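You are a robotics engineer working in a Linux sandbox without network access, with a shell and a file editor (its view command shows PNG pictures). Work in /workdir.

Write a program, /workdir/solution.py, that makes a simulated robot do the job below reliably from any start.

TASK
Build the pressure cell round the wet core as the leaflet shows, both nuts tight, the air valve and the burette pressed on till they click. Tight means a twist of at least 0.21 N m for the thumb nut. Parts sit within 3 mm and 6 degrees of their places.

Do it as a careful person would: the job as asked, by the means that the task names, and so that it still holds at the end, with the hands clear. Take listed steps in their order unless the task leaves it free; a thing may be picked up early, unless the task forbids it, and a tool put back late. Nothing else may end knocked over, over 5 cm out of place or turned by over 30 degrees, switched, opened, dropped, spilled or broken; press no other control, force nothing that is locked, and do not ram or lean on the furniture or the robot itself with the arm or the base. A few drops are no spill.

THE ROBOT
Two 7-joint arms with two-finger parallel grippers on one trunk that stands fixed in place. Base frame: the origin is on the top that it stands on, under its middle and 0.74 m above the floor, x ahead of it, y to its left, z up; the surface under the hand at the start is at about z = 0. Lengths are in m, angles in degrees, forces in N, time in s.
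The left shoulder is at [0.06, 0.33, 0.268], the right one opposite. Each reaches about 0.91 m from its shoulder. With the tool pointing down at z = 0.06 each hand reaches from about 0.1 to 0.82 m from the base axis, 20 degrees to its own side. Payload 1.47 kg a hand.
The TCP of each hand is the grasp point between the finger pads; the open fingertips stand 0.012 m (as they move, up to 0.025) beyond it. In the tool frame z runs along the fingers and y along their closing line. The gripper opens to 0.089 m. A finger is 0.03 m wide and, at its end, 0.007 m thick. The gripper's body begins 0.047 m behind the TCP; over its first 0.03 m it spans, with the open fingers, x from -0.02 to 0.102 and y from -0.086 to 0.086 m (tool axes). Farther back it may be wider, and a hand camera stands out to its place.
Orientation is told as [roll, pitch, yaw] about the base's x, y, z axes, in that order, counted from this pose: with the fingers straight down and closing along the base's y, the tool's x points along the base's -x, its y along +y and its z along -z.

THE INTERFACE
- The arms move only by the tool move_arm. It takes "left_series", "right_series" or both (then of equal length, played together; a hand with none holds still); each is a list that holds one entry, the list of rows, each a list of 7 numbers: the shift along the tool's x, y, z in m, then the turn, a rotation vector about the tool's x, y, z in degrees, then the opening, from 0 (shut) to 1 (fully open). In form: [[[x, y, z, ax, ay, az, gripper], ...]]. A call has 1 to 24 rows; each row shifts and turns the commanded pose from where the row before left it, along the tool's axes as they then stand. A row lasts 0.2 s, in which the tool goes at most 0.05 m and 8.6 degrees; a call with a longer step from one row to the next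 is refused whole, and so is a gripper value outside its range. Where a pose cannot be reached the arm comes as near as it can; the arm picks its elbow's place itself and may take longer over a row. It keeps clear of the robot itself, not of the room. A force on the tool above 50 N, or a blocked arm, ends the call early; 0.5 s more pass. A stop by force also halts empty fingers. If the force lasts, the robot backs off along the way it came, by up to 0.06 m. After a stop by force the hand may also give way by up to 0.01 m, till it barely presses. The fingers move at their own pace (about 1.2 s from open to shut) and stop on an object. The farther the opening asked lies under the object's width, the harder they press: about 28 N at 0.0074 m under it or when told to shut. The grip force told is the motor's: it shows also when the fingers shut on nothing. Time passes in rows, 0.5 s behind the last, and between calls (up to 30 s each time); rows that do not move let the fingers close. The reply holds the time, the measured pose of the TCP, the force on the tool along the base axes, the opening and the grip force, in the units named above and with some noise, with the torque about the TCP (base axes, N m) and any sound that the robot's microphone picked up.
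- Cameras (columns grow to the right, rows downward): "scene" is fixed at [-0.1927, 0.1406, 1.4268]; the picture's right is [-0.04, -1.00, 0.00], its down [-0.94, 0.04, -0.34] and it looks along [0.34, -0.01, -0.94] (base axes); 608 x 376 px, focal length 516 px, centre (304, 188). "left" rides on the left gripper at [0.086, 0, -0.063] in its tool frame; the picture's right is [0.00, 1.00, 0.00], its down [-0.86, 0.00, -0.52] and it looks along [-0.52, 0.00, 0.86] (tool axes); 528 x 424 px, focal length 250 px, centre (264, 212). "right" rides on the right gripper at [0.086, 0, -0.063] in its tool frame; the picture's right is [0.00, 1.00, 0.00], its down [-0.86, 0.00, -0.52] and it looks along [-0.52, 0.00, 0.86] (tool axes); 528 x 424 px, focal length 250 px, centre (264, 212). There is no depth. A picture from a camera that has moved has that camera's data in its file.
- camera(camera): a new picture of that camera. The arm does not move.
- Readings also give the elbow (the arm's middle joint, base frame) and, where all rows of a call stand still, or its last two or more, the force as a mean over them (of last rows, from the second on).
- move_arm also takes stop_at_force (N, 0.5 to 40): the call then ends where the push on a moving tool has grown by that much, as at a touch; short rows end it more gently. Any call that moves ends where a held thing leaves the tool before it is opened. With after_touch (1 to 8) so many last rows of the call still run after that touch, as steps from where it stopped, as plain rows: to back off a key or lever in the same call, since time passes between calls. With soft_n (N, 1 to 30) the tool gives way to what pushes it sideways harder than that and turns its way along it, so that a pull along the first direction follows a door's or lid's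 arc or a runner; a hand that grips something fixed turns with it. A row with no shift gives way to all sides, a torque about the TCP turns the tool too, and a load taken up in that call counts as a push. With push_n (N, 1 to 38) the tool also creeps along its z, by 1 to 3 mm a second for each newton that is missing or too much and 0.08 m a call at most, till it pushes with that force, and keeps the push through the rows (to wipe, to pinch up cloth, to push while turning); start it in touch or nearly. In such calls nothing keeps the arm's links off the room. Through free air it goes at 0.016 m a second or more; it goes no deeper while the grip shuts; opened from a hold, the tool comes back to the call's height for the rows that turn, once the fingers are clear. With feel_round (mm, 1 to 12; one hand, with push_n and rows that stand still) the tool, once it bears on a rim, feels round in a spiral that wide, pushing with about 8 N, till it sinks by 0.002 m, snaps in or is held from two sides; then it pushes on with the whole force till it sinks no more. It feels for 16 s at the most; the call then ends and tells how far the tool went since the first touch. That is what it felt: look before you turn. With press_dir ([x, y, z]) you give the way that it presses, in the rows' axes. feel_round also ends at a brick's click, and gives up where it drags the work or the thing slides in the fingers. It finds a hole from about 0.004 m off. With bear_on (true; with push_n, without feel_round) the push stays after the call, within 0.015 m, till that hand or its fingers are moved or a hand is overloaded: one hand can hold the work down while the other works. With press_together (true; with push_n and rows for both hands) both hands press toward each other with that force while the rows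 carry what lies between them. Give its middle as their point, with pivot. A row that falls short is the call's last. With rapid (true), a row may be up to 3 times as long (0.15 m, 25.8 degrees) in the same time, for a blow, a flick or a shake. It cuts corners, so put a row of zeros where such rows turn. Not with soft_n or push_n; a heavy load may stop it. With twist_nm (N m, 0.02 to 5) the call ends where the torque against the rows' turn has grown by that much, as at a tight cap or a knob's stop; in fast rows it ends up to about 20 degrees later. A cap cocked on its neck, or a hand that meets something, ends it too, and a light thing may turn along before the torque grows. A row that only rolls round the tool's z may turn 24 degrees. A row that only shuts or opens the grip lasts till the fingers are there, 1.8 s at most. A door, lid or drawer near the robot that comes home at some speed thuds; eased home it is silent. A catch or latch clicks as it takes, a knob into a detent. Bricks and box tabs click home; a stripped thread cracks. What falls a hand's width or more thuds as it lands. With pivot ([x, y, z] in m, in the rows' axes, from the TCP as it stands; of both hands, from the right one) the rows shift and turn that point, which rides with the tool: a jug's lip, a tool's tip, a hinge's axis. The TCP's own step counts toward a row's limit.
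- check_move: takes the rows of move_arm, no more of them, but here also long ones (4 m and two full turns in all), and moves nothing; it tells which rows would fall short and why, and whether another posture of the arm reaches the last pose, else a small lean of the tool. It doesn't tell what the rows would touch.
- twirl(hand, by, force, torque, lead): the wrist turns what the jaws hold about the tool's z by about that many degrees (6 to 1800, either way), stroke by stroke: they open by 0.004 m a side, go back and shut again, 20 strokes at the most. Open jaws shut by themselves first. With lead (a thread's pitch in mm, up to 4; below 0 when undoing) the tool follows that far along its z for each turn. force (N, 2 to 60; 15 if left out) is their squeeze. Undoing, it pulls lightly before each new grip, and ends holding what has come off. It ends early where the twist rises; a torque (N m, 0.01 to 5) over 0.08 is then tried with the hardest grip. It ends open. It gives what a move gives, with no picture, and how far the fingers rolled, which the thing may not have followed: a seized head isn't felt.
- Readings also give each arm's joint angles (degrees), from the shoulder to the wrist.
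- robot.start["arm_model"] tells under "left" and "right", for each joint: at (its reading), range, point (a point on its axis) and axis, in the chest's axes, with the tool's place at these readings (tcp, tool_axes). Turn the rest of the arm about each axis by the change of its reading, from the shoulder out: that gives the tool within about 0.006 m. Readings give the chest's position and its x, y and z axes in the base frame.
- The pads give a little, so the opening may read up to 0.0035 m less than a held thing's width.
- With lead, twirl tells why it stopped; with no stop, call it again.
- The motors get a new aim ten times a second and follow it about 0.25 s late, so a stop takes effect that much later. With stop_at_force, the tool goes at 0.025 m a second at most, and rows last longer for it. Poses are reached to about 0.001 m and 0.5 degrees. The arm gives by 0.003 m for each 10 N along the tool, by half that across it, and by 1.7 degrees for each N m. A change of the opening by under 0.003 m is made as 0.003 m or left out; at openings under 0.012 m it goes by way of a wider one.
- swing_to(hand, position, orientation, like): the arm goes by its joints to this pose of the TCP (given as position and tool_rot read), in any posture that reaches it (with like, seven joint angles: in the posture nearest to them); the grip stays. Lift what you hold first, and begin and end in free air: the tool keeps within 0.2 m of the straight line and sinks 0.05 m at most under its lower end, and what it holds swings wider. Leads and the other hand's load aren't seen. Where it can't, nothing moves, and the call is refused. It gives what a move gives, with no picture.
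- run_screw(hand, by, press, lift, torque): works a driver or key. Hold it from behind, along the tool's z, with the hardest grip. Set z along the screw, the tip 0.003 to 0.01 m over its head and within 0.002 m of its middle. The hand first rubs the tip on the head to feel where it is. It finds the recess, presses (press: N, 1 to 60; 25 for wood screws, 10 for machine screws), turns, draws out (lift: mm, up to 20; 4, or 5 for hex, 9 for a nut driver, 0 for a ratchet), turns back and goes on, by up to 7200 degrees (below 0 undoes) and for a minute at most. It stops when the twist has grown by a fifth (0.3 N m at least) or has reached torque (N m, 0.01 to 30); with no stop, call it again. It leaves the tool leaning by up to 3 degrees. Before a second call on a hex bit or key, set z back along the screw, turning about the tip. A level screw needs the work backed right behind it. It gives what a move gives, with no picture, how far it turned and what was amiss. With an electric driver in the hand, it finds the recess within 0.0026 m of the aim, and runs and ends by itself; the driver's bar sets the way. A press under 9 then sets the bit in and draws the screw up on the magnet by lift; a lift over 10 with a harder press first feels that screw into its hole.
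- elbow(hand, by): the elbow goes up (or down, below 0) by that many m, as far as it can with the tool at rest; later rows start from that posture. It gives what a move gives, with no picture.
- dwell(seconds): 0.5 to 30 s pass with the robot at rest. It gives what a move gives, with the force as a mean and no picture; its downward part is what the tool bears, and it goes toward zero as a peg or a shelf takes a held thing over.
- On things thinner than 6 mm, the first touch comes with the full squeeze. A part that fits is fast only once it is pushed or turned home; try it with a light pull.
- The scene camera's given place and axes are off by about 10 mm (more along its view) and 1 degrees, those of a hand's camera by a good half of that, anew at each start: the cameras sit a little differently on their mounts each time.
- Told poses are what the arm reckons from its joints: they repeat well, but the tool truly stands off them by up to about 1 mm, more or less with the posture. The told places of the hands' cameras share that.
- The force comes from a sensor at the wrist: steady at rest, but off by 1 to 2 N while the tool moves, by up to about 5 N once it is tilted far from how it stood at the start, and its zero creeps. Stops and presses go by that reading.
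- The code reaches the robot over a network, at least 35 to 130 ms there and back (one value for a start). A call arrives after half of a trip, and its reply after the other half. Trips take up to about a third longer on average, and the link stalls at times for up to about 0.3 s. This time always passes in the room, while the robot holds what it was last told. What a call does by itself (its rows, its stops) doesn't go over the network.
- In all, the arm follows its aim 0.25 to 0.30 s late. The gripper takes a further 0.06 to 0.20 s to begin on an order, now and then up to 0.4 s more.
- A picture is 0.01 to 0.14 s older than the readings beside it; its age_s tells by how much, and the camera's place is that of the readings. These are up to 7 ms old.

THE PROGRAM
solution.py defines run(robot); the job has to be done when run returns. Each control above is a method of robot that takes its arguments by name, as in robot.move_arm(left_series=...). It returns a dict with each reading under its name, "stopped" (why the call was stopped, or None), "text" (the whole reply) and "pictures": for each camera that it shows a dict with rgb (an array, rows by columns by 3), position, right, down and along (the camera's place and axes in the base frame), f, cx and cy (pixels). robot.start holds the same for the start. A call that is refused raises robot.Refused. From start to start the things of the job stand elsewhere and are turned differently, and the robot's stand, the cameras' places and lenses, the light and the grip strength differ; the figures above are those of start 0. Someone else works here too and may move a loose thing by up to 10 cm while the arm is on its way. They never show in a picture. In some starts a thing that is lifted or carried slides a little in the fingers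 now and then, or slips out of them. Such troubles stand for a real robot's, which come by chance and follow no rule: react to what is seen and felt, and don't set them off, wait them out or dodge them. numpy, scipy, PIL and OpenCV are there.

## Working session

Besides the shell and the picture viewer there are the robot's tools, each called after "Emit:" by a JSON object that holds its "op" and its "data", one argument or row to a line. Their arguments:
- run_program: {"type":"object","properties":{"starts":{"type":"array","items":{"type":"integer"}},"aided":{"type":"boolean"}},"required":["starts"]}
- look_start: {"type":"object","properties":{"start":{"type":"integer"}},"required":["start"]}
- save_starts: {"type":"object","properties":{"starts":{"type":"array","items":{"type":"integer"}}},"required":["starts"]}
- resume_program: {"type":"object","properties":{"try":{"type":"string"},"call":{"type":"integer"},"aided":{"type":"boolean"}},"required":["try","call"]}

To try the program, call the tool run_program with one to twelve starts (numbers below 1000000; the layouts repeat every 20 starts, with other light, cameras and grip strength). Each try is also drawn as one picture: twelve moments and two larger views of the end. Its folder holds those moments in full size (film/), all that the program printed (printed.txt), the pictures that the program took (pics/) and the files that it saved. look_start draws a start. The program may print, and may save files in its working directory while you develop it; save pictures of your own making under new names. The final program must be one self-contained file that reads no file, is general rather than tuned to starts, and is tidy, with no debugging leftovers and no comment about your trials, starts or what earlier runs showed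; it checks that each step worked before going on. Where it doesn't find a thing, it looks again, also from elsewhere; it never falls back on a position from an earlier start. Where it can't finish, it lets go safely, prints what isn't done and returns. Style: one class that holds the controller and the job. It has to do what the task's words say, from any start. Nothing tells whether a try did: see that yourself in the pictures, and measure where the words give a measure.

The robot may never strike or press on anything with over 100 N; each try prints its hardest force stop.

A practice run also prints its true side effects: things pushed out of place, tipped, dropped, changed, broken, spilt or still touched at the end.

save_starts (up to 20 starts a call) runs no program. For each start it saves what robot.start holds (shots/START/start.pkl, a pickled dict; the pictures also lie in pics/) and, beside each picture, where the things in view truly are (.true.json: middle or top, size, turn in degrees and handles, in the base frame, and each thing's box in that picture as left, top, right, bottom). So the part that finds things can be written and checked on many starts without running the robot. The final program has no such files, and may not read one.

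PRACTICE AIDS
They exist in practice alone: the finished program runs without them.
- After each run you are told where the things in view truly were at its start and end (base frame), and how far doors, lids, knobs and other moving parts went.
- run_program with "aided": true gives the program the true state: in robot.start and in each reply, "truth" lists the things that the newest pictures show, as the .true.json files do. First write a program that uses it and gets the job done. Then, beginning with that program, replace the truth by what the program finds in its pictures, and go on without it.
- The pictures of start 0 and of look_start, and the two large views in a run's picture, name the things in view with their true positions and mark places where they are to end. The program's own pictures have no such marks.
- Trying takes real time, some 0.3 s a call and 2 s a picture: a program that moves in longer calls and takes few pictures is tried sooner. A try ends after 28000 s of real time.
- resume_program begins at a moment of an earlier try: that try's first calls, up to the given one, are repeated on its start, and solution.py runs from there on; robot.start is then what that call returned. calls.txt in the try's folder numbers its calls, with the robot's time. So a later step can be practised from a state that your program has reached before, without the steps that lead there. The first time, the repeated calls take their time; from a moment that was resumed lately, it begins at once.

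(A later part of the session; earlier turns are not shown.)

```bash
cd /workdir; sed -n 700,1060p solution.py
```

```text
    def table_hue(self, name, hues):
        """The hue in which a camera shows the table: the commonest green in its pictures so far."""
        self.greens[name] += np.histogram2d(*hues.T, GREENS)[0]
        choices = np.stack(np.meshgrid(*(edges[1:] - 0.005 for edges in GREENS), indexing="ij"), -1)
        merits = cv2.GaussianBlur(self.greens[name], (0, 0), 1.5) * np.exp(-8 * choices.sum(-1))
        usual = choices.reshape(-1, 2)[merits.argmax()]
        for _ in range(2):
            near = hues[length(hues - usual) < 0.04]
            usual = np.median(near, 0) if len(near) > 5000 else usual
        return usual

    def paints(self, name, rgb):
        """The paints that each pixel of a camera's picture may show."""
        logs = np.log(cv2.GaussianBlur(rgb.astype(np.float32), (0, 0), 0.7) + 6)
        light, hue = logs[..., 1], logs[..., ::2] - logs[..., 1:2]
        hue -= self.table_hue(name, hue[light > 3.7])
        level, size = light, light.shape[::-1]
        for _ in range(2):
            weight = ((length(hue) < 0.06) & (abs(light - level) < 0.15)).astype(np.float32)
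            small = cv2.resize(np.dstack([weight * light, weight]), None, fx=1 / 8, fy=1 / 8,
                               interpolation=cv2.INTER_AREA)
            sums = cv2.GaussianBlur(small, (0, 0), 2.5) + 0.02 * cv2.GaussianBlur(small, (0, 0), 12)
            sums += 1e-4 * small.mean((0, 1)) + 1e-9
            level = cv2.resize(sums[..., 0] / sums[..., 1], size)
        tones = np.dstack([light - level, hue])
        result = np.where((length(hue) < 0.065) & (abs(tones[..., 0]) < 0.45), TABLE, ANY)
        for paint, ranges in TONES.items():
            result += paint * ((cv2.inRange(tones, *np.transpose(ranges)) > 0) & (result != TABLE))
        return result.astype(np.uint16)

    def make_view(self, name, picture):
        rgb = np.asarray(picture["rgb"], np.uint8)
        view = SimpleNamespace(name=name, rgb=rgb, frame=self.camera_pose(picture), f=picture["f"], fingers=[],
                               centre=np.array([picture["cx"], picture["cy"]]) - 0.5, paints=self.paints(name, rgb))
        if name in HANDS:
            view.frame = self.tool(name)
            view.fingers = [(view.frame, self.finger_shape(min(self.width(name), FULL_OPENING)))]
        balls = [self.arm_balls(hand, self.joints(hand)[None], FULL_OPENING) for hand in HANDS]
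        view.balls = np.vstack([np.c_[middles[0], radii][:ARM_BALLS - 4 if hand == name else None]
                                for hand, (middles, radii) in zip(HANDS, balls)])
        return view

    def look(self, hand):
        self.views.append(self.make_view(hand, self.robot.camera(camera=hand)["pictures"][hand]))
        return self.views[-1]

    def camera(self, view):
        return view.frame @ self.arms[view.name].mount if view.name in HANDS else view.frame

    def project(self, view, points):
        """Pixel places and depths of points."""
        camera = self.camera(view)
        local = (points - camera[:3, 3]) @ camera[:3, :3]
        depth = np.maximum(local[..., 2], 1e-3)
        return view.f * local[..., :2] / depth[..., None] + view.centre, depth

    @staticmethod
    def outline(shape, eye, pitch):
        """Points at this pitch, and their tangents, on the edges and flanks of a shape as an eye sees it."""
        points, tangents = [], []

        def line(a, b):
            count = int(length(b - a) / pitch)
            points.append(a + np.outer((np.arange(count) + 0.5) / max(count, 1), b - a))
            tangents.append(np.tile(b - a, (count, 1)))

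        for middle, half, bore, _ in shape:
            if bore is None:
                for axis, signs in product(range(3), product((-1, 1), repeat=2)):
                    line(*(middle + half * np.insert(signs, axis, end) for end in (-1, 1)))
                continue
            for radius, z in product((half[0], bore), {round(-half[2], 3), round(half[2], 3)}):
                angles = np.linspace(0, 2 * np.pi, int(2 * np.pi * radius / pitch), endpoint=False)
                ring = np.c_[np.cos(angles), np.sin(angles), 0 * angles]
                points.append(middle + radius * ring + [0, 0, np.sign(z) * half[2]])
                tangents.append(np.cross([0, 0, 1], ring))
            away = (eye - middle)[:2]
            for side in (-1, 1) if length(away) > half[0] else ():
                angle = np.radians(heading(away)) + side * np.arccos(half[0] / length(away))
                line(*(middle + half * [np.cos(angle), np.sin(angle), end] for end in (-1, 1)))
        tangents = np.vstack(tangents)
        return np.vstack(points), tangents / length(tangents)[:, None]

    def edges(self, view, frame, shape, others, reach):
        """Looks for a body's edges within so many pixels of where they should show.

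        Returns how far off they are, how sure that is, the points on the body,
        and by how many pixels they go across the edge for each metre that they move.
        """
        camera = self.camera(view)
        eye, local_eye = camera[:3, 3], (inverse(frame) @ camera)[:3, 3]
        points, tangents = self.outline(shape, local_eye, 3 * max(length(local_eye), 0.08) / view.f)
        rays = carry(frame, points) - eye
        pixels, depths = self.project(view, eye + rays)
        shown = ((pixels > reach + 3) & (pixels < 2 * view.centre - reach - 3)).all(1)
        shown &= self.trace(eye, rays, [(frame, shape)], -0.0003)[0] >= 1
        shown &= self.trace(eye, rays, others, -0.0003)[0] >= 1
        shown &= self.trace(eye, rays, view.fingers, 0.0015)[0] >= 1
        if not shown.any():
            return np.zeros(0), np.zeros(0), np.zeros((0, 3)), np.zeros((0, 3))
        rays, pixels = rays[shown], pixels[shown]
        across = np.cross(rays, tangents[shown] @ frame[:3, :3].T) + 1e-12
        across /= length(across @ camera[:3, :2])[:, None]
        normals = across @ camera[:3, :2]

        steps = np.arange(-reach - 1, reach + 1.01, 0.5)
        profile = 0
        for aside in (-1, 0, 1):
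            places = (pixels + aside * normals[:, ::-1] * [1, -1])[:, None] + steps[:, None] * normals[:, None]
            profile += cv2.remap(view.rgb, places.astype(np.float32), None, cv2.INTER_LINEAR).astype(float) / 3
        profile = np.sqrt(profile + 10)
        steps, contrast = steps[2:-2], length(profile[:, 4:] - profile[:, :-4])
        peaks = np.pad(contrast[:, 1:-1] >= np.maximum(contrast[:, :-2], contrast[:, 2:]), ((0, 0), (1, 1)))
        best = np.clip((peaks * contrast * np.exp(-2 * (steps / reach) ** 2)).argmax(1), 1, len(steps) - 2)
        before, top, after = (contrast[np.arange(len(best)), best + i] for i in (-1, 0, 1))
        offsets = steps[best] + 0.25 * (after - before) / np.maximum(2 * top - before - after, 1e-6)
        sure = peaks.any(1) * np.clip((top - 0.35) / 0.8, 0, 1)
        return np.clip(offsets, -reach, reach), sure, eye + rays, across * view.f / depths[shown, None]

    def fit(self, frame, shape, views, slack, reaches, others=(), pivot=None, calibrate=False):
        """Fits a body's edges to pictures; returns its pose and the share of its edges that are found.

        The slack tells how far it may shift (m) and turn (rad) about the axes of the pivot, which are
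        the room's if none is given. With calibrate, the mounts of the hands' cameras are fitted along.
        """
        def slope(axes, points, pull):
            return np.c_[pull @ axes[:3, :3], np.cross(points - axes[:3, 3], pull) @ axes[:3, :3]]

        pivot = pose(*frame[:3, 3]) if pivot is None else pivot
        slack = np.r_[slack, ([0.007] * 3 + [0.01] * 3) * 2 if calibrate else np.zeros(12)]
        total, share = np.zeros(18), 0.0
        for reach in reaches:
            rows = [np.zeros((0, 20))]
            for view in views:
                offsets, sure, *found = self.edges(view, frame, shape, others, reach)
                by_camera = [-slope(self.camera(view), *found) * (view.name == hand) for hand in HANDS]
                rows.append(np.c_[offsets, sure, np.hstack([slope(pivot, *found)] + by_camera) * slack])
            rows = np.vstack(rows)
            if len(rows) < 8:
                return frame, 0.0
            offsets, sure, slopes, step = rows[:, 0], rows[:, 1], rows[:, 2:], np.zeros(18)
            for _ in range(6):
                weights = 0.3 * sure / (1 + ((offsets - slopes @ step) / (0.25 * reach)) ** 2)
                step = np.linalg.solve(slopes.T * weights @ slopes + np.eye(18), slopes.T * weights @ offsets - total)
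            share = np.mean((sure > 0.2) * (abs(offsets - slopes @ step) < 1))
            total += step
            body, *mounts = (nudge(part) for part in (step * slack).reshape(3, 6))
            frame, pivot = pivot @ body @ inverse(pivot) @ frame, pivot @ body
            for hand, change in zip(HANDS, mounts):
                self.arms[hand].mount = self.arms[hand].mount @ change
        return frame, share

    # ------------------------------------------------------------- finding

    def uncovered(self, view, bodies, overlaid=False):
        """A picture's paints, with nought where the robot or one of these bodies shows.

        If the bodies may be overlaid, all but the leaflet count as table where they show their own paints.
        """
        cover = np.zeros(view.paints.shape, np.uint16)
        angles = np.arange(12) * np.pi / 6
        ring = np.c_[np.cos(angles), np.sin(angles), 0 * angles]
        rims = np.vstack([ring + [0, 0, 1], ring - [0, 0, 1]])
        corners = np.array(list(product((-1, 1), repeat=3)))
        globe = np.vstack([ring, 0.7 * rims, [0, 0, 1], [0, 0, -1]])
        clouds = [(ball[:3] + 1.1 * ball[3] * globe, ANY) for ball in view.balls]
        clouds += [(carry(frame, middle + (half + 0.0015) * (corners if bore is None else rims)), paint)
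                   for frame, shape in bodies + view.fingers for middle, half, bore, paint in shape]
        for cloud, paint in clouds:
            pixels, depths = self.project(view, cloud)
            pixels = np.round(pixels[depths > 0.005]).astype(np.int32)
            if len(pixels) > 2:
                cover |= cv2.fillConvexPoly(np.zeros_like(cover), cv2.convexHull(pixels), paint)
        if overlaid:
            return np.where(cover & view.paints, np.uint16(TABLE), view.paints) * (cover & (ANY | PAPER) == 0)
        return view.paints * (cover == 0)

    def sample(self, view, paints, points):
        pixels, depths = self.project(view, points)
        pixels[depths < 0.01] = -1
        return cv2.remap(paints, pixels.astype(np.float32), None, cv2.INTER_NEAREST)

    def spots(self, sights, shape, region, levels):
        """Yields points over a region where the paints of a shape gather, the likeliest first.

        With each come the pictures that show it best.
        """
        wanted, spread, merits = sum({solid.paint for solid in shape} - {ANY}), 0.7 * length(shape[0].half[:2]), []
        for level in levels:
            shown = np.array([self.sample(view, paints, GROUND + [0, 0, level]) for view, paints in sights])
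            looks = (shown > 0).sum(0) + 0.5
            share, foreign = (region * (shown & wanted > 0).sum(0) / looks) ** 1.5, (shown > ANY).sum(0) / looks
            near, far, clutter = (cv2.GaussianBlur(image, (0, 0), times * spread / CELL, borderType=cv2.BORDER_CONSTANT)
                                  for image, times in ((share, 1), (share, 2), (foreign, 3)))
            merits.append((near - far) * (1 - clutter) ** 4)
        merit = np.max(merits, 0)
        peaks = (merit == cv2.dilate(merit, np.ones((7, 7)))) & (merit > 0.001) & region
        points = GROUND + np.take(levels, np.argmax(merits, 0))[..., None] * [0, 0, 1]
        for point in points[peaks][np.argsort(-merit[peaks])]:
            ends = np.array([[[*point[:2], 0], [*point[:2], height(shape)]]])
            ranks = [length(self.camera(view)[:3, 3] - point) + (self.sample(view, paints, ends) == 0).sum()
                     for view, paints in sights]
            yield point, [sights[i] for i in np.argsort(ranks)[:5]]

    def match(self, sights, frame, shape, span, mounted=False):
        """Slides a body over the table by up to a span; returns its best score, from 0 to 1, and that pose.

        The score asks for the body's paints within its outline and, unless it is mounted, for the table round it.
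        """
        steps = np.linspace(-span, span, 9)
        shifts = np.array(list(product(steps, steps, [0])))
        corners = np.array([solid.middle + sign * solid.half for solid in shape for sign in (-1, 1)])
        middle = carry(frame, (corners.max(0) + corners.min(0))[None] / 2)[0]
        radius = 0.6 * length(np.ptp(corners, axis=0)) + 0.003
        lattice = np.array(list(product(np.linspace(-radius, radius, 40), repeat=2)))
        groups = [TABLE, *{solid.paint for solid in shape} - {ANY}]
        sums, areas = np.zeros((len(groups), 2, len(shifts))), np.zeros(len(groups))
        for view, paints in sights:
            eye = self.camera(view)[:3, 3]
            rays = middle - eye + lattice @ np.linalg.svd((middle - eye)[None])[2][1:]
            depths, wanted = self.trace(eye, rays, [(frame, shape)])
            points = eye + rays * np.where(wanted, depths, 1)[:, None]
            gap = cv2.distanceTransform((wanted == 0).reshape(40, 40).astype(np.uint8), cv2.DIST_L2, 3).ravel()
            gap = gap * radius / 20 - 1.5 * length(middle - eye) / view.f
            wanted[(gap > 0) & (gap < 0.003 + radius / 10)] = TABLE
            for i, paint in enumerate(groups):
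                if (wanted == paint).any():
                    shown = self.sample(view, paints, points[wanted == paint] + shifts[:, None])
                    sums[i] += (shown & paint > 0).mean(1), (shown > 0).mean(1)
                    areas[i] += shown.shape[1]
        powers = np.r_[not mounted, areas[1:] / max(areas[1:].sum(), 1)]
        scores = np.prod(((sums[:, 0] + 0.01) / (sums[:, 1] + 0.15)) ** powers[:, None], 0)
        return scores.max(), pose(*shifts[scores.argmax()]) @ frame

    def search(self, shape, rests, levels=(0.008,), askew=False):
        """The best score and pose for a shape in the present pictures.

        It lies on the table in one of its resting poses or, if askew, it may be anywhere about one of them.
        """
        known, span, best = self.bodies(), 0.003 + 0.35 * length(shape[0].half[:2]), (0.0, None)
        sights = [(view, self.uncovered(view, known, askew)) for view in self.views]
        region = self.table & (self.distance(GROUND, self.fixtures()) > 0.009)
        region &= askew | (self.distance(GROUND, known) > 0.002)
        free = np.array([0, 0, 0.03 * askew, askew, askew, len(rests) > 1])
        for point, near in islice(self.spots(sights, shape, region, levels) if sights else (), 3 if askew else 5):
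            place = pose(*point * [1, 1, askew])
            found = max((self.match(near, place @ rest, shape, span) for rest in rests), key=first)
            for turn in (15, 15, 10) * askew + (10, 6, 3):
                middle = carry(found[1], shape[0].middle[None])[0]
                steps = [np.zeros(6)] + [sign * step for step in np.diag(free)[free > 0] for sign in (-1, 1)]
                found = max((self.match(near, about(middle, nudge(step * np.radians(turn))) @ found[1], shape,
                                        span * turn / 20) for step in steps), key=first)
            frame, share = self.fit(found[1], shape, [view for view, _ in near],
                                    0.1 * free + [span / 2, span / 2, 0, 0, 0, 0], (5, 4, 3, 2), known)
            if self.distance(carry(frame, shape[0].middle[None]), self.fixtures())[0] > 0.007:
                best = max(best, (found[0] * share ** 0.5, frame), key=first)
        return best

    def map_table(self, views):
        """Notes where the table shows, and takes its far edges for walls."""
        seen = np.zeros(GROUND.shape[:2], np.uint8)
        for view in views:
            shown = self.sample(view, view.paints, GROUND) == TABLE
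            seen |= cv2.morphologyEx(shown.astype(np.uint8), cv2.MORPH_OPEN, np.ones((5, 5)))
        _, labels, stats, _ = cv2.connectedComponentsWithStats(seen)
        seen &= stats[labels, 4] * CELL ** 2 > 0.01
        if seen.any():
            self.table = cv2.fillConvexPoly(0 * seen, cv2.convexHull(cv2.findNonZero(seen)), 1) > 0
        free = [GROUND[seen > 0][:, :2]] + [view.balls[:, :2] + side * view.balls[:, 3:]
                                            for view in views for side in product((-0.7, 0.7), repeat=2)]
        corners = cv2.approxPolyDP(cv2.convexHull(np.vstack(free).astype(np.float32)), 0.005, True)[:, 0]
        sides = np.roll(corners, -1, 0) - corners
        normals = sides[:, ::-1] * [1, -1] / length(sides)[:, None]
        self.walls = [(normal, normal @ corner) for normal, corner in zip(normals, corners)
                      if -75 < heading(normal) < 115]

    def survey(self, places):
        """Looks at the table from high up; places that are shut off get a second chance as more is seen."""
        for _ in range(2):
            left = []
            for hand, x, y, bearing in places:
                if not self.look_at(hand, (x, y, 0), 0.47, bearing, 12):
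                    left.append((hand, x, y, bearing))
                elif self.base is None:
                    self.map_table(self.views + [self.overview])
            places = left

    def find_fixed(self, name, shape, rest, least):
        rests = [pose(yaw=yaw) @ rest for yaw in YAWS]
        for places in ((), WIDER_SURVEY):
            self.survey(places)
            score, frame = self.search(shape, rests)
            if score > least:
                return frame
        raise Unfinished(f"the {name} was not found")

    def circle_base(self, hand):
        """Takes pictures of the base from above, with the wrist rolled all round."""
        views, middle = [], self.base @ pose(0.03)
        for shift, z, rolls in ((0.05, 0.3, (90,)), (-0.05, 0.3, (-90,)), (0, 0.185, (-135, -45, 45, 135))):
            goals = [pose(shift, -shift, z) @ middle @ pose(yaw=yaw) @ DOWN for yaw in YAWS]
            joints = self.postures(hand, goals)
            free = np.flatnonzero(self.clearance(hand, joints, FULL_OPENING, planning=True, floor=self.floor) > 0.025)
            for roll in rolls if len(free) else ():
                best = free[abs(joints[free, 6] - roll).argmin()]
                if self.travel(hand, joints[best], goals[best]):
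                    views.append(self.look(hand))
        return views

    def learn_room(self):
        """Finds the table, the leaflet and the base, and on the base how the hands' cameras sit."""
        self.views = [self.make_view(hand, self.robot.start["pictures"][hand]) for hand in HANDS]
        self.map_table(self.views + [self.overview])
        self.survey(SURVEY)
        self.leaflet = self.find_fixed("leaflet", SHEET, pose(y=-0.08) @ SHEET_LEAN, 0.15)
        self.base = self.find_fixed("base", BASE, pose(-0.03), 0.25)
        self.map_table(self.views)
        self.floor, slack = 0.15, [0.01, 0.01, 0, 0, 0, 0.05]
        rounds = [self.circle_base(hand) for hand in sorted(HANDS, key=lambda hand: self.arms[hand].parked)]
        self.base, share = self.fit(self.base, BASE, self.views, slack, (14, 12, 10, 8, 6, 4, 3), calibrate=True)
        if share < 0.5:
            raise Unfinished("the base could not be measured")
        for views in rounds:
            if len(views) > 3:
                self.fit(self.base, BASE, views, [0.01, 0.01, 0, 0.002, 0.002, 0.05], (6, 4, 3, 3, 2, 2, 2),
                         calibrate=True)
        self.base = self.fit(self.base, BASE, sum(rounds, []), slack, (4, 3, 2))[0]
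        self.leaflet = self.fit(self.leaflet, SHEET, self.views, slack, (8, 5, 3, 2))[0]
        self.map_table(self.views)

    @staticmethod
    def laid(kind):
        """The pose of a part that lies on its side, with its painted middle over the origin."""
        middle = 0.014 if kind is VALVE else 0.01 if kind is BURETTE else height(kind.shape) / 2
        return pose(z=kind.shape[0].half[0], pitch=90) @ pose(z=-middle)

    def locate(self, part):
        """The best score and pose for a part in the present pictures, and whether that pose is askew."""
        kind, levels = part.kind, (0.008, 0.045) if part.kind is CORE else (0.008,)
        upright = [pose(yaw=yaw) for yaw in range(0, 180 if kind is HEAD else 1, 20)]
        lying = [pose(yaw=yaw) @ self.laid(kind) for yaw in range(0, 360, 20)]
        if not part.fallen:
            return *self.search(part.shape, lying if kind is VALVE else upright, levels), False
        flipped = [pose(z=height(kind.shape), roll=180)] * (kind is NUT)
        score, frame = self.search(part.shape, upright + flipped + lying * (kind not in (*SHALLOW, HEAD)), levels)
        leaning = [pose(yaw=yaw, pitch=pitch) @ rest @ pose(*-kind.shape[0].middle) for rest in upright[::3]
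                   for pitch in ((15, 40) if kind in (*SHALLOW, HEAD) else (15, 45, 75)) for yaw in range(0, 360, 30)]
        other_score, other = self.search(part.shape, leaning, (0.012, 0.026, 0.04, 0.054), askew=True)
        return (other_score, other, True) if other_score > 1.15 * score else (score, frame, False)

    def find_part(self, hand, part, visited):
        """Searches the pictures for a part; one that is doubtful or has fallen is looked at from three sides."""
        for turn in (180, 60, 300, None):
            score, frame, askew = self.locate(part)
            if score > (0.27 if part.fallen or part.kind is BURETTE else 0.38) and (turn is None or not part.fallen):
                part.pose, part.askew = frame, askew
                break
            place = frame[:3, 3] if score > (0.15 if part.last is None else 0.25) else part.last
            if turn is None or place is None:
                break
            if all(turn != other or length(place - there) > 0.04 for other, there in visited):
```

```bash
cd /workdir; sed -n 1060,1400p solution.py
```

```text
            if all(turn != other or length(place - there) > 0.04 for other, there in visited):
                visited.append((turn, place))
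                any(self.look_at(each, place * [1, 1, 0], 0.3, heading(place - self.arms[hand].shoulder) + turn, 25)
                    for each in (hand, self.other(hand)))
        part.fallen |= part.pose is None and part.last is not None
        part.last = None

    def find_parts(self, hand, wanted):
        """Looks for missing parts near where they last showed, and for the wanted ones over the whole table."""
        visited = []
        for place in (None, *SURVEY, *WIDER_SURVEY):
            self.survey([place] if place else [])
            for part in self.parts:
                if part.pose is None:
                    self.find_part(hand, part, visited)
            if all(part.pose is not None for part in wanted):
                break

    def lose(self, part, place, fallen=False):
        """Notes that a part is no longer where it was, so that the pictures taken so far don't count."""
        part.pose, part.last, part.fallen = None, place[:3, 3], part.fallen or fallen
        self.views = [] if fallen else self.views[-1:]

    def recheck(self, view):
        """Looks in a picture for loose parts that have left the table bare where they were."""
        for part in self.parts:
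            if part.pose is None or part.seated or part.grasp is not None:
                continue
            others, marks = self.bodies([part]), carry(part.pose, self.balls(part.shape)[None, :, :3])
            if (self.sample(view, self.uncovered(view, others), marks) == TABLE).mean() > 0.7:
                if self.fit(part.pose, part.shape, [view], [0.003, 0.003, 0.001, 0, 0, 0], (7, 4, 3), others)[1] < 0.2:
                    self.lose(part, part.pose)

    def measure(self, part, views, reaches, gripped=False, lean=0.0):
        """Measures a part at rest anew; returns the share of its edges that are found in the last picture.

        A part that has just been gripped can only have shifted along the fingers' closing line. Any other that
        fits poorly is also tried a little to each side, since its upper rim is easily taken for its lower one.
        With a lean (rad), it may stand at about so much of a slant.
        """
        spin = 0.09 * (part.kind is HEAD or not self.stance(part.pose))
        if part.askew or lean:
            slack = np.array([0.003, 0.003, 0.002] + [lean or 0.05] * 3)
        else:
            slack = np.array([0.003, 0.00015 if gripped else 0.003, 0, 0, 0, spin])
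        pivot = pose(*(part.pose @ pose(z=part.hold.pinch))[:3, 3], heading(views[-1].frame[:, 1]))
        others, fits = self.bodies([part]), []
        for x, y in [(0, 0)] + [(0.004, 0), (0, 0.004), (-0.004, 0), (0, -0.004)] * (not gripped):
            frame = self.fit(pose(x, y) @ part.pose, part.shape, views, slack, reaches, others, pose(x, y) @ pivot)[0]
            share = self.fit(frame, part.shape, views[-1:], slack / 10, reaches[-1:], others, pivot)[1]
            fits.append((share - 0.1 if fits else share, frame))
            if share > 0.8:
                break
        share, part.pose = max(fits, key=first)
        return share

    # ------------------------------------------------------------ handling

    def holds(self, hand, part):
        return abs(self.width(hand) - part.hold.width) < 0.003 + 0.05 * part.hold.width

    def in_reach(self, hand, goal):
        series = [np.array(self.rows_to(hand, goal, 0.02), float).tolist()]
        return "fall short" not in self.robot.check_move(**{hand + "_series": series})["text"]

    def close_in(self, hand, part, style):
        """Lowers the open fingers round a part, measuring it on the way; False where that comes to nothing."""
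        planned, views = part.pose, []
        for lift in (0.06, 0, 0):
            views.append(self.look(hand))
            self.recheck(views[-1])
            if part.pose is None:
                return False
            if self.measure(part, views[-2:], (7, 5, 3, 2)) < 0.25 or length((part.pose - planned)[:3, 3]) > 0.012:
                self.lose(part, planned)
                return False
            tool = self.grasp_pose(part, style)
            if lift and not self.in_reach(hand, tool):
                return False
            tool = pose(z=lift) @ tool
            self.move(hand, tool, 0.03 if lift else 0.005, force=8 * (lift == 0), rest=2 * (lift > 0))
            if length((self.tool(hand) - tool)[:3, 3]) > 0.002:
                return False
        return True

    def approach(self, hand, part, style, posture):
        """Brings the open fingers round a part; where that fails, the hand stays clear of it."""
        part.hold = style.hold
        above = self.above(self.grasp_pose(part, style), part.hold)
        if not self.travel(hand, posture, above):
            return False
        self.grip(hand, part.hold.wide)
        if self.close_in(hand, part, style):
            return True
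        self.move(hand, pose(z=max(above[2, 3] - self.tool(hand)[2, 3], 0)) @ self.arms[hand].aim)
        return False

    def pick(self, hand, part, style, posture):
        """Takes a part and lifts it; False where that comes to nothing."""
        if not self.approach(hand, part, style, posture):
            return False
        self.grip(hand, 0)
        if self.holds(hand, part):
            self.measure(part, [self.look(hand)], (7, 5, 3, 2, 2), gripped=True)
            part.grasp, self.arms[hand].load, self.views = inverse(self.tool(hand)) @ part.pose, part, []
        else:
            self.grip(hand, part.hold.wide)
            self.lose(part, part.pose, fallen=True)
        self.rise(hand, part.hold)
        return part.grasp is not None

    def look_at_load(self, hand):
        """Takes a picture and measures in it how the held part sits in the fingers."""
        part, view = self.arms[hand].load, self.look(hand)
        held = view.frame @ part.grasp
        pivot = view.frame @ pose(*(part.grasp @ pose(z=part.hold.pinch))[:3, 3])
        spin, others = 0.02 * (part.kind is HEAD), self.bodies()
        slid, share = self.fit(held, part.shape, [view], [0.002, 0.0005, 0, 0, 0, spin], (9, 6, 4, 3, 2), others, pivot)
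        if length((slid - held)[:3, 3] @ view.frame[:3, :3:2]) > 0.0007 or share < 0.5:
            fits = [self.fit(pose(z=-drop) @ held, part.shape, [view], [0.002, 0.0004, 0.003, 0.003, 0.06, spin],
                             (12, 9, 6, 4, 3, 2), others, pose(z=-drop) @ pivot) for drop in (0, 0.006, 0.012, 0.018)]
            slid = next(frame for frame, share in fits if share > max(best for _, best in fits) - 0.15)
        part.grasp = inverse(view.frame) @ slid
        view.fingers.append((slid, part.shape))
        return view

    def proud(self, hand, goal):
        """How far the held part stands over its goal."""
        return (self.tool(hand) @ self.arms[hand].load.grasp - goal)[2, 3]

    def push_down(self, hand, way, force):
        return self.move(hand, pose(z=-way) @ self.arms[hand].aim, 0.002, force)

    def tap_in(self, hand, goal, taps):
        """Taps on a seat, and round it, till the held part sinks in; True if it does."""
        part = self.arms[hand].load
        kind, tool = part.kind, goal @ inverse(part.grasp)
        near = 0.012 if kind is SPACER else 0.0074 if kind in CLICKING else min(0.0025, kind.lead / 2)
        for tap in taps:
            offset = self.settle(hand, pose(z=kind.lead + 0.003) @ tap @ tool)
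            self.move(hand, pose(z=-0.004) @ offset @ tap @ tool, 0.0015, force=10 if kind in CLICKING else 4)
            proud = self.proud(hand, goal)
            if kind not in CLICKING and min(near, 0.0045) < proud < kind.lead - 0.0035:
                self.push_down(hand, proud + 0.005, 12)
            if not self.holds(hand, part):
                break
            if self.clicked or self.proud(hand, goal) < near:
                return True
            self.move(hand, pose(z=kind.lead + 0.003 - self.proud(hand, goal)) @ self.arms[hand].aim, 0.005)
        return False

    def press_home(self, hand, goal):
        """Presses the held part on, harder and harder, till it clicks."""
        for force in (14, 20, 26, 32, 38):
            self.push_down(hand, 0.016, force)
            if self.clicked:
                self.push_down(hand, 0.012, force)
            if self.clicked or self.proud(hand, goal) < -0.004:
                break
        return self.clicked

    def insert(self, hand, part, goal):
        """Lowers the held part onto its seat; returns the seat as it was measured, or None."""
        kind, views, place = part.kind, [self.look_at_load(hand)], inverse(self.base) @ goal
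        for count in (7, 18, len(TAPS)):
            self.move(hand, pose(z=kind.lead + 0.006) @ goal @ inverse(part.grasp), 0.03, rest=2)
            if not self.holds(hand, part):
                break
            views, self.clicked = [views[0], self.look_at_load(hand)], False
            goal = self.fit(self.base, BASE, views, [0.002, 0.002, 0.001, 0.001, 0.001, 0.005], (6, 4, 3, 2, 2),
                            self.bodies(), pose(*goal[:3, 3]))[0] @ place
            if self.tap_in(hand, goal, TAPS[:count]) and (kind not in CLICKING or self.press_home(hand, goal)):
                return goal
            self.move(hand, pose(z=kind.lead + 0.006 - self.proud(hand, goal)) @ self.arms[hand].aim, 0.005)
        return None

    def release(self, hand, frame):
        """Lets the held part go where it is, and draws back."""
        arm = self.arms[hand]
        part, arm.load = arm.load, None
        part.pose, part.grasp, part.askew, part.fallen, self.views = frame, None, False, True, []
        self.grip(hand, part.hold.wide - 0.005)
        self.rise(hand, part.hold)

    def shows(self, part, frame, views):
        """Whether the pictures show a part at about this pose on the base, where it is then measured."""
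        part.pose = frame
        score = self.match([(view, view.paints) for view in views], frame, part.shape, 0.002, mounted=True)[0]
        return score > 0.2 and self.measure(part, views, (5, 4, 3, 2), lean=0.2 * (part.kind is VALVE)) > 0.25

    def inspect(self, hand, part, goal):
        """Checks in new pictures that a part is in its place on the base.

        One that is in doubt is looked at from two more sides, and so is the valve, which can click on at a slant.
        """
        views, bearing = [self.look(hand)], heading(goal[:3, 3] - self.arms[hand].shoulder)
        found = part.kind is not VALVE and self.shows(part, goal, views)
        if not found:
            more = [self.look_at(hand, goal[:3, 3], 0.22, bearing + turn, 40) for turn in (-45, 45)]
            found = self.shows(part, goal, [view for view in more if view] or views)
        if found:
            part.seated = length((part.pose - goal)[:3, 3]) < 0.003 and incline(part.pose) < 3.2
        else:
            self.lose(part, goal, fallen=True)

    def deliver(self, hand, part, seat):
        """Takes the held part to its seat or, failing that, to a clear spot or back."""
        for goals in chain(self.destinations(part, seat), [part.pose[None]]):
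            for _, goal, posture in self.placings(hand, part, part.hold, part.grasp, goals)[:9:3]:
                if not self.holds(hand, part):
                    break
                if not self.travel(hand, posture, self.above(goal @ inverse(part.grasp), part.hold)):
                    continue
                if not self.in_reach(hand, goal @ inverse(part.grasp)):
                    continue
                if goal[2, 3] < seat[2, 3] - 0.001 or length((goal - seat)[:2, 3]) > 0.01:
                    self.look_at_load(hand)
                    self.move(hand, pose(z=0.015) @ goal @ inverse(part.grasp), 0.03)
                    self.push_down(hand, 0.025, 4)
                    if self.holds(hand, part):
                        return self.release(hand, goal)
                    break
                goal = self.insert(hand, part, goal)
                if goal is not None:
                    self.release(hand, goal)
                    return self.inspect(hand, part, goal)
                self.rise(hand, part.hold)
                break
        if self.holds(hand, part):
            raise Unfinished(f"the {part.kind.name} could not be set down")
        place = self.tool(hand)
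        self.release(hand, None)
        self.lose(part, place, fallen=True)

    # ----------------------------------------------------------------- job

    def install(self, kind, place):
        """Puts one part of a kind in its place on the base."""
        shunned, hand = set(), "left"
        for _ in range(10):
            parts = [part for part in self.parts if part.kind is kind and not part.seated]
            self.find_parts(hand, parts)
            part = min(parts, key=lambda part: part.pose is None)
            if part.pose is None:
                raise Unfinished(f"the {kind.name} was not found")
            way, before = self.plan(part, self.base @ place, shunned), part.pose
            if way is None:
                self.lose(part, before, fallen=True)
                shunned.clear()
                continue
            hand, style, posture = way
            if self.pick(hand, part, style, posture):
                self.deliver(hand, part, self.base @ place)
            if part.pose is None or length((part.pose - before)[:3, 3]) > 0.015:
                shunned.clear()
            else:
                shunned |= {(hand, style._replace(yaw=(style.yaw + turn) % 360, tilt=style.tilt + lean))
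                            for turn in (-30, -15, 0, 15, 30) for lean in (-5, 0, 5)}
            if part.seated:
                return
        raise Unfinished(f"the {kind.name} could not be brought into its place")

    def reach_nut(self, nut):
        """Brings a hand's open fingers round a nut on its stud; returns that hand and the posture over it."""
        styles = [Style(NUT.hold, yaw) for yaw in YAWS]
        tools, options = [self.grasp_pose(nut, style) for style in styles], []
        for hand in HANDS:
            merits, postures = self.rate(hand, tools, nut, NUT.hold, NUT.hold.wide)
            bonus = np.maximum(merits, 0).mean() - 0.15 * self.arms[hand].parked
            ways = [(merit + bonus - abs(posture[6]) / 300, hand, style, posture)
                    for merit, style, posture in zip(merits, styles, postures) if merit > 0]
            options += sorted(ways, key=first, reverse=True)[:6:3]
        for _, hand, style, posture in sorted(options, key=first, reverse=True):
            if self.approach(hand, nut, style, posture):
                return hand, posture, self.grasp_pose(nut, style)
            if nut.pose is None:
                break
        raise Unfinished("a thumb nut could not be reached")

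    def twirl(self, nut, degrees):
        """Turns a nut on by up to so many degrees; returns how far the fingers went and the twist that stopped them."""
        if nut.reach is None:
            hand, posture, tool = self.reach_nut(nut)
        else:
            hand, posture, tool = nut.reach
            if not (self.travel(hand, posture, self.above(tool, NUT.hold))
                    and self.move(hand, pose(z=0.02) @ tool) and self.move(hand, tool, 0.005, force=8)):
                raise Unfinished("a thumb nut could not be reached")
        rolled, stopped = 0, ""
        while degrees - rolled > 20 and not stopped:
            self.reply = self.robot.twirl(hand=hand, by=min(degrees - rolled, 1800), force=20, torque=TWIST_ASKED,
                                          lead=THREAD_MM)
            rolled, stopped = rolled + abs(self.reply["fingers rolled"]), self.reply["stopped"] or ""
        sunk = pose(z=-rolled / 360 * THREAD_MM / 1000)
        nut.pose, nut.reach = sunk @ nut.pose, (hand, posture, sunk @ tool)
        self.arms[hand].aim = self.tool(hand)
        self.grip(hand, NUT.hold.wide)
        self.rise(hand, NUT.hold)
        told = re.search(r"([\d.]+) N m", stopped)
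        return rolled, TWIST_ASKED if "rose to the torque" in stopped else float(told[1]) if told else 0.0

    def tighten(self):
        """Runs both nuts down evenly, so that the head stays level, till neither turns any more."""
        nuts = [part for part in self.parts if part.kind is NUT]
        for nut in nuts:
            self.twirl(nut, FREE_RUN)
        for _ in range(8):
            results = [self.twirl(nut, 240) for nut in nuts]
            if all(rolled < 60 and twist > TWIST_ENOUGH for rolled, twist in results):
                break
        else:
            raise Unfinished("the thumb nuts did not come tight")
        if any(nut.pose[2, 3] > NUT.seats[0][1] - 0.003 for nut in nuts):
            raise Unfinished("a thumb nut has jammed high on its stud")

    def stand_back(self):
        """Sets down what is still held and draws both arms back."""
        for hand in sorted(HANDS, key=lambda hand: self.arms[hand].parked):
            part = self.arms[hand].load
            if part:
                self.push_down(hand, self.tool(hand)[2, 3], 4)
                self.release(hand, self.tool(hand) @ part.grasp)
            self.park(hand)

    def build(self):
        steps = [(f"fit the {kind.name}", self.install, kind, pose(x, 0, z)) for kind in KINDS for x, z in kind.seats]
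        steps.insert(-len(CLICKING), ("tighten the thumb nuts", self.tighten))
        steps.insert(0, ("find the base", self.learn_room))
        try:
            while steps:
                _, action, *arguments = steps[0]
                action(*arguments)
                steps.pop(0)
        except (Unfinished, self.robot.Refused) as trouble:
            print(f"Stopped: {trouble}. Not done: {', '.join(step[0] for step in steps)}.")
        self.stand_back()


def run(robot):
    CellBuilder(robot).build()
```

View /workdir/runs/040_start256/film.png

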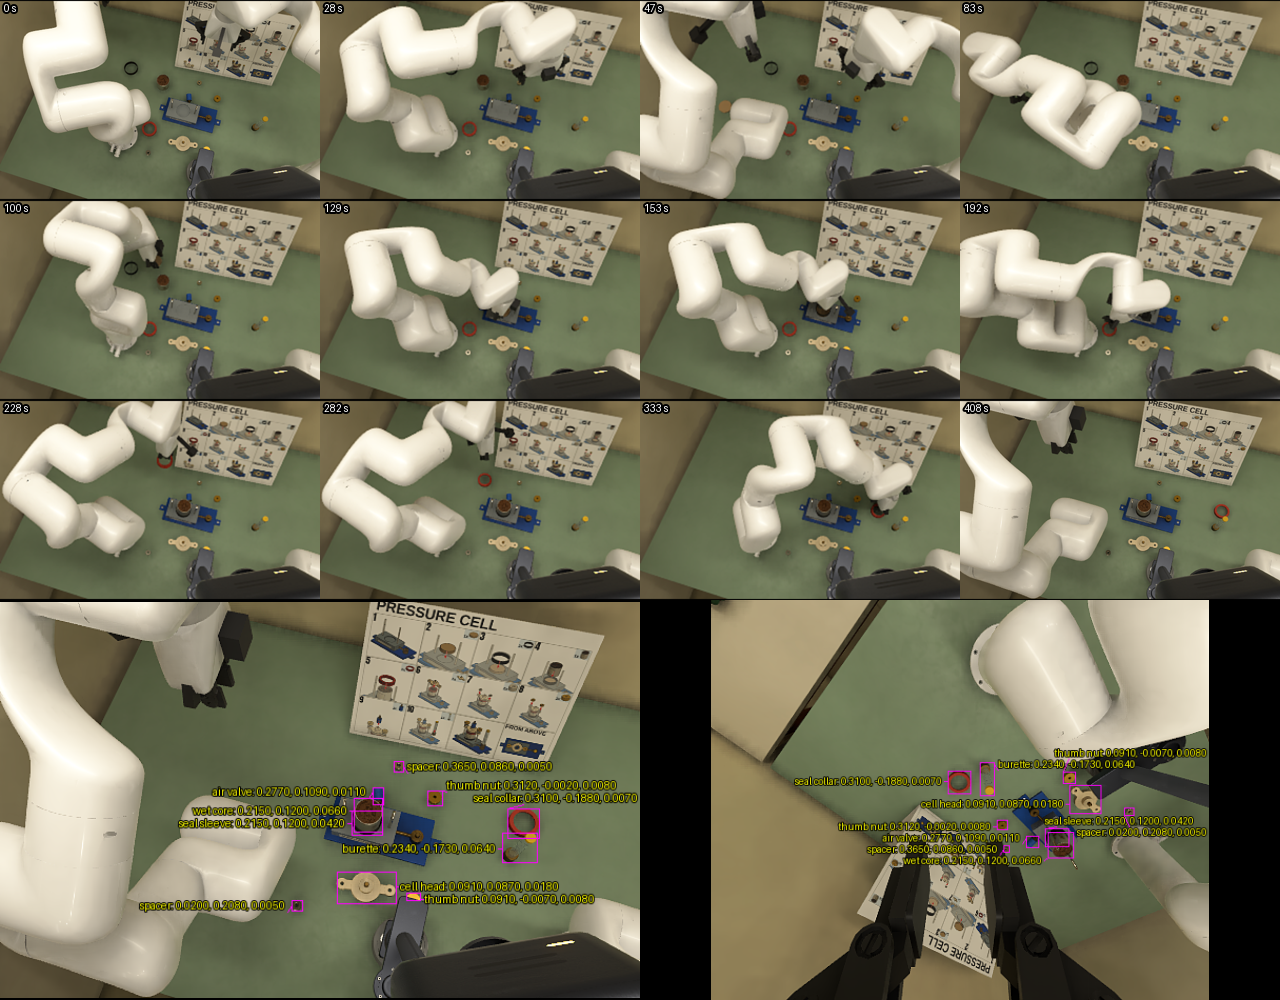

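```bash
cd /workdir; sed -n 95,200p runs/040_start256/calls.txt | cut -c1-220; cat src/x_dev.py; cat src/mk.sh
```

```text
95 146.4 s move_arm
96 146.5 s camera
97 148.2 s move_arm
98 150.4 s swing_to
99 150.5 s check_move
100 150.6 s camera
101 152.7 s move_arm
102 152.8 s camera
103 154.0 s move_arm
104 155.0 s move_arm
105 156.1 s move_arm
106 158.2 s move_arm
107 159.2 s move_arm
108 160.7 s move_arm
109 160.8 s camera
110 163.3 s swing_to
111 164.9 s move_arm
112 165.0 s camera
113 165.4 s check_move
114 167.2 s move_arm
115 167.3 s camera
116 170.9 s move_arm
117 171.0 s camera
118 172.1 s move_arm
119 174.1 s move_arm
120 174.2 s camera
121 176.1 s move_arm
122 179.2 s swing_to
123 179.3 s check_move
124 179.4 s camera
125 181.3 s move_arm
126 181.4 s camera
127 182.6 s move_arm
128 183.6 s move_arm
129 184.7 s move_arm
130 187.3 s move_arm
131 188.3 s move_arm
132 189.7 s move_arm
133 189.8 s camera
134 191.8 s swing_to
135 193.2 s move_arm
136 193.3 s camera
137 193.5 s check_move
138 195.3 s move_arm
139 195.4 s camera
140 198.8 s move_arm
141 198.9 s camera
142 200.1 s move_arm
143 201.5 s move_arm
144 201.6 s camera
145 203.3 s move_arm
146 205.4 s swing_to
147 205.5 s check_move
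148 205.6 s camera
149 207.7 s move_arm
150 210.1 s move_arm
151 211.4 s move_arm
152 213.0 s move_arm
153 215.2 s swing_to
154 216.2 s move_arm
155 216.3 s camera
156 216.5 s check_move
157 218.3 s move_arm
158 218.4 s camera
159 221.8 s move_arm
160 221.9 s camera
161 222.8 s move_arm
162 224.3 s move_arm
163 224.3 s camera
164 226.1 s move_arm
165 227.7 s swing_to
166 227.8 s check_move
167 227.9 s camera
168 229.8 s move_arm
169 232.4 s move_arm
170 233.4 s move_arm
171 235.0 s move_arm
172 236.7 s swing_to
173 237.7 s move_arm
174 237.8 s camera
175 238.0 s check_move
176 239.8 s move_arm
177 239.9 s camera
178 243.3 s move_arm
179 243.4 s camera
180 244.3 s move_arm
181 245.8 s move_arm
182 245.8 s camera
183 247.6 s move_arm
184 248.7 s swing_to
185 248.8 s check_move
186 248.9 s camera
187 250.8 s move_arm
188 253.3 s move_arm
189 254.5 s move_arm
190 256.2 s move_arm
191 258.7 s swing_to
192 259.7 s move_arm
193 259.8 s camera
194 260.0 s check_move
195 261.8 s move_arm
196 261.9 s camera
197 265.3 s move_arm
198 265.3 s camera
199 266.3 s move_arm
200 267.8 s move_arm

import pickle,time,traceback,os
np.set_printoptions(precision=4,suppress=True,linewidth=200)
T0=time.time();TR=open('trace.txt','w',buffering=1);DEPTH=[0];PICS=[];CTX=[]
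def say(*a): print('  '*DEPTH[0],*a,file=TR)
def short(x):
    if isinstance(x,SimpleNamespace): return x.kind.name if hasattr(x,'kind') else 'view%s'%getattr(x,'n','')
    if isinstance(x,Kind): return x.name
    if isinstance(x,Style): return 'S(%s%d,%d,%g)'%('' if x.hold.final else 'w%g,low%g,'%(x.hold.width,x.hold.low),x.yaw,x.tilt,x.aside)
    if isinstance(x,set): return str(len(x))
    if isinstance(x,np.ndarray): return 'P%s/%d'%(x[:3,3].round(4),round(np.degrees(np.arccos(np.clip(abs(x[2,2]),0,1))))) if x.shape==(4,4) else str(x.round(0).astype(int)) if x.shape==(7,) else 'arr'
    if isinstance(x,(tuple,list)): return '('+','.join(short(y) for y in x[:5])+')' if not isinstance(x,Solid) else 's'
    if isinstance(x,(float,np.floating)): return '%.4g'%x
    return str(x)[:60]
class Spy:
    def __init__(s,r): s.r=r;s.start=r.start;s.Refused=r.Refused;s.n=0;s.clock=r.start['clock'];s.truth=None
    def __getattr__(s,n):
        f=getattr(s.r,n)
        def g(**k):
            try: r=f(**k)
            except s.r.Refused as e:
                say('REFUSED',n,{a:np.round(b,2).tolist() if isinstance(b,list) else b for a,b in k.items() if 'series' not in a},e);raise
            s.n+=1;s.clock=r.get('clock',s.clock);s.truth=r.get('truth',s.truth)
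            h=k.get('hand') or ('left' if 'left_series' in k else 'right')
            o={a:b for a,b in k.items() if 'series' not in a and a not in('hand','press_dir')}
            if n=='check_move' and 'every row' not in r['text']: say('CHECK',r['text'][:200])
            if n=='twirl' or (n=='move_arm' and (o or r['stopped'] or r.get('heard'))) or (n=='swing_to' and (r['stopped'] or r.get('heard'))):
                say('#%d'%s.n,n,o if n!='swing_to' else '',r[h+'_position'],r[h+'_tool_rot'],'w',r[h+'_gripper_width'],'F',r[h+'_wrist_force'],'M',r[h+'_moment'],{a:str(b)[:200 if 'feel' in a or n=='twirl' or 'push_n' in k else 45] for a,b in r.items() if not a.startswith(('left','right','chest','clock','truth','pictures','text','stopped in')) and b})
            return r
        return g
def save(s,f): pickle.dump({x:y for x,y in vars(s).items() if x not in('robot','parts','views','overview')}|{'parts':[dict(vars(p),kind=p.kind.name,shape=None,hold=None) for p in s.parts]},open(f,'wb'))
def traced(name):
    f=getattr(CellBuilder,name)
    def g(s,*a,**k):
        quiet=name in('measure','proud','holds','settle','grip','plan','lose','look_at_load','look_at','travel','park')
        if not quiet: say('>',name,short(list(a)),'t=%.0f #%d w=%.0f'%(s.robot.clock,s.robot.n,time.time()-T0));DEPTH[0]+=1;CTX.append(name)
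        g0=s.arms[a[0]].load.grasp if name=='look_at_load' else None
        if name in('install','tighten'):
            save(s,'state%d.pkl'%s.robot.n)
        try: r=f(s,*a,**k)
        finally:
            if not quiet: DEPTH[0]-=1;CTX.pop()
        if g0 is not None:
            g1=s.arms[a[0]].load.grasp;say('load',short(r),'shift',((g1-g0)[:3,3]*1000).round(2),'turn',Rotation.from_matrix(g1[:3,:3]@g0[:3,:3].T).as_rotvec(degrees=True).round(1))
        elif name=='measure': say('measure',short(list(a[:2])),short(a[0].pose),short(r))
        elif name in('travel','park','look_at'):
            if not r: say('FAILED',name,short(list(a)))
        elif quiet: say(name,short(list(a)),'=',short(r))
        elif r is not None: say('<',name,short(r))
        return r
    setattr(CellBuilder,name,g)
for _n in 'learn_room install tighten twirl find_parts plan pick approach deliver insert measure look_at_load settle press_home release inspect lose travel park look_at stand_back feel_round'.split():
    if hasattr(CellBuilder,_n): traced(_n)
_look,_search,_proud,_fit,_match=CellBuilder.look,CellBuilder.search,CellBuilder.proud,CellBuilder.fit,CellBuilder.match
def look(s,h):
    v=_look(s,h);v.n=len(PICS);a=s.arms[h]
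    PICS.append(dict(n=v.n,name=h,jpg=cv2.imencode('.png',v.rgb)[1],frame=v.frame,f=v.f,centre=v.centre,balls=v.balls,width=s.width(h),mount=a.mount,ctx='/'.join(CTX),call=s.robot.n,base=s.base,leaflet=s.leaflet,
        parts=[(p.kind.name,p.pose,p.grasp,p.seated) for p in s.parts],truth=s.robot.truth))
    return v
def search(s,shape,*a,**k):
    r=_search(s,shape,*a,**k);say('search',[k.name for k in KINDS if k.shape is shape],len(s.views),short(r),'askew'*bool(k));return r
def proud(s,*a):
    r=_proud(s,*a);say('proud %.1f side'%(r*1000),((s.tool(a[0])@s.arms[a[0]].load.grasp-a[1])[:2,3]*1000).round(2));return r
def fit(s,frame,shape,*a,**k):
    r=_fit(s,frame,shape,*a,**k)
    if shape is BASE and s.base is not None: say('base fit',((r[0]-frame)[:3,3]*1000).round(2),'%.2f'%heading((r[0]@inverse(frame))[:,0]),'share %.2f'%r[1])
    return r
def match(s,*a,**k):
    r=_match(s,*a,**k)
    if k: say('match %.2f'%r[0])
    return r
CellBuilder.look,CellBuilder.search,CellBuilder.proud,CellBuilder.fit,CellBuilder.match=look,search,proud,fit,match
RESUME=None
def restore(robot,path):
    st=pickle.load(open(path,'rb'));c=CellBuilder.__new__(CellBuilder);K={k.name:k for k in KINDS}
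    parts=[SimpleNamespace(**dict(dict(fallen=False,askew=False,reach=None)|p,kind=K[p['kind']],shape=K[p['kind']].shape,hold=K[p['kind']].hold)) for p in st.pop('parts')]
    c.bumps=0;vars(c).update(st,robot=robot,parts=parts,views=[]);robot.n=int(path.split('state')[-1][:-4]);return c
def run(robot):
    robot=Spy(robot);t=time.process_time()
    try:
        if RESUME: resumed(restore(robot,RESUME))
        else: CellBuilder(robot).build()
    except Exception: traceback.print_exc();say(traceback.format_exc())
    print('END cpu=%.0f wall=%.0f'%(time.process_time()-t,time.time()-T0));pickle.dump(PICS,open('pics.pkl','wb'))
cd /workdir/src; cat a_head.py d_init.py b_geom.py c_move.py e_plan.py f_see.py g_find.py h_job.py "$@" > ../solution.py; python -m py_compile ../solution.py; rm -rf ../__pycache__
```

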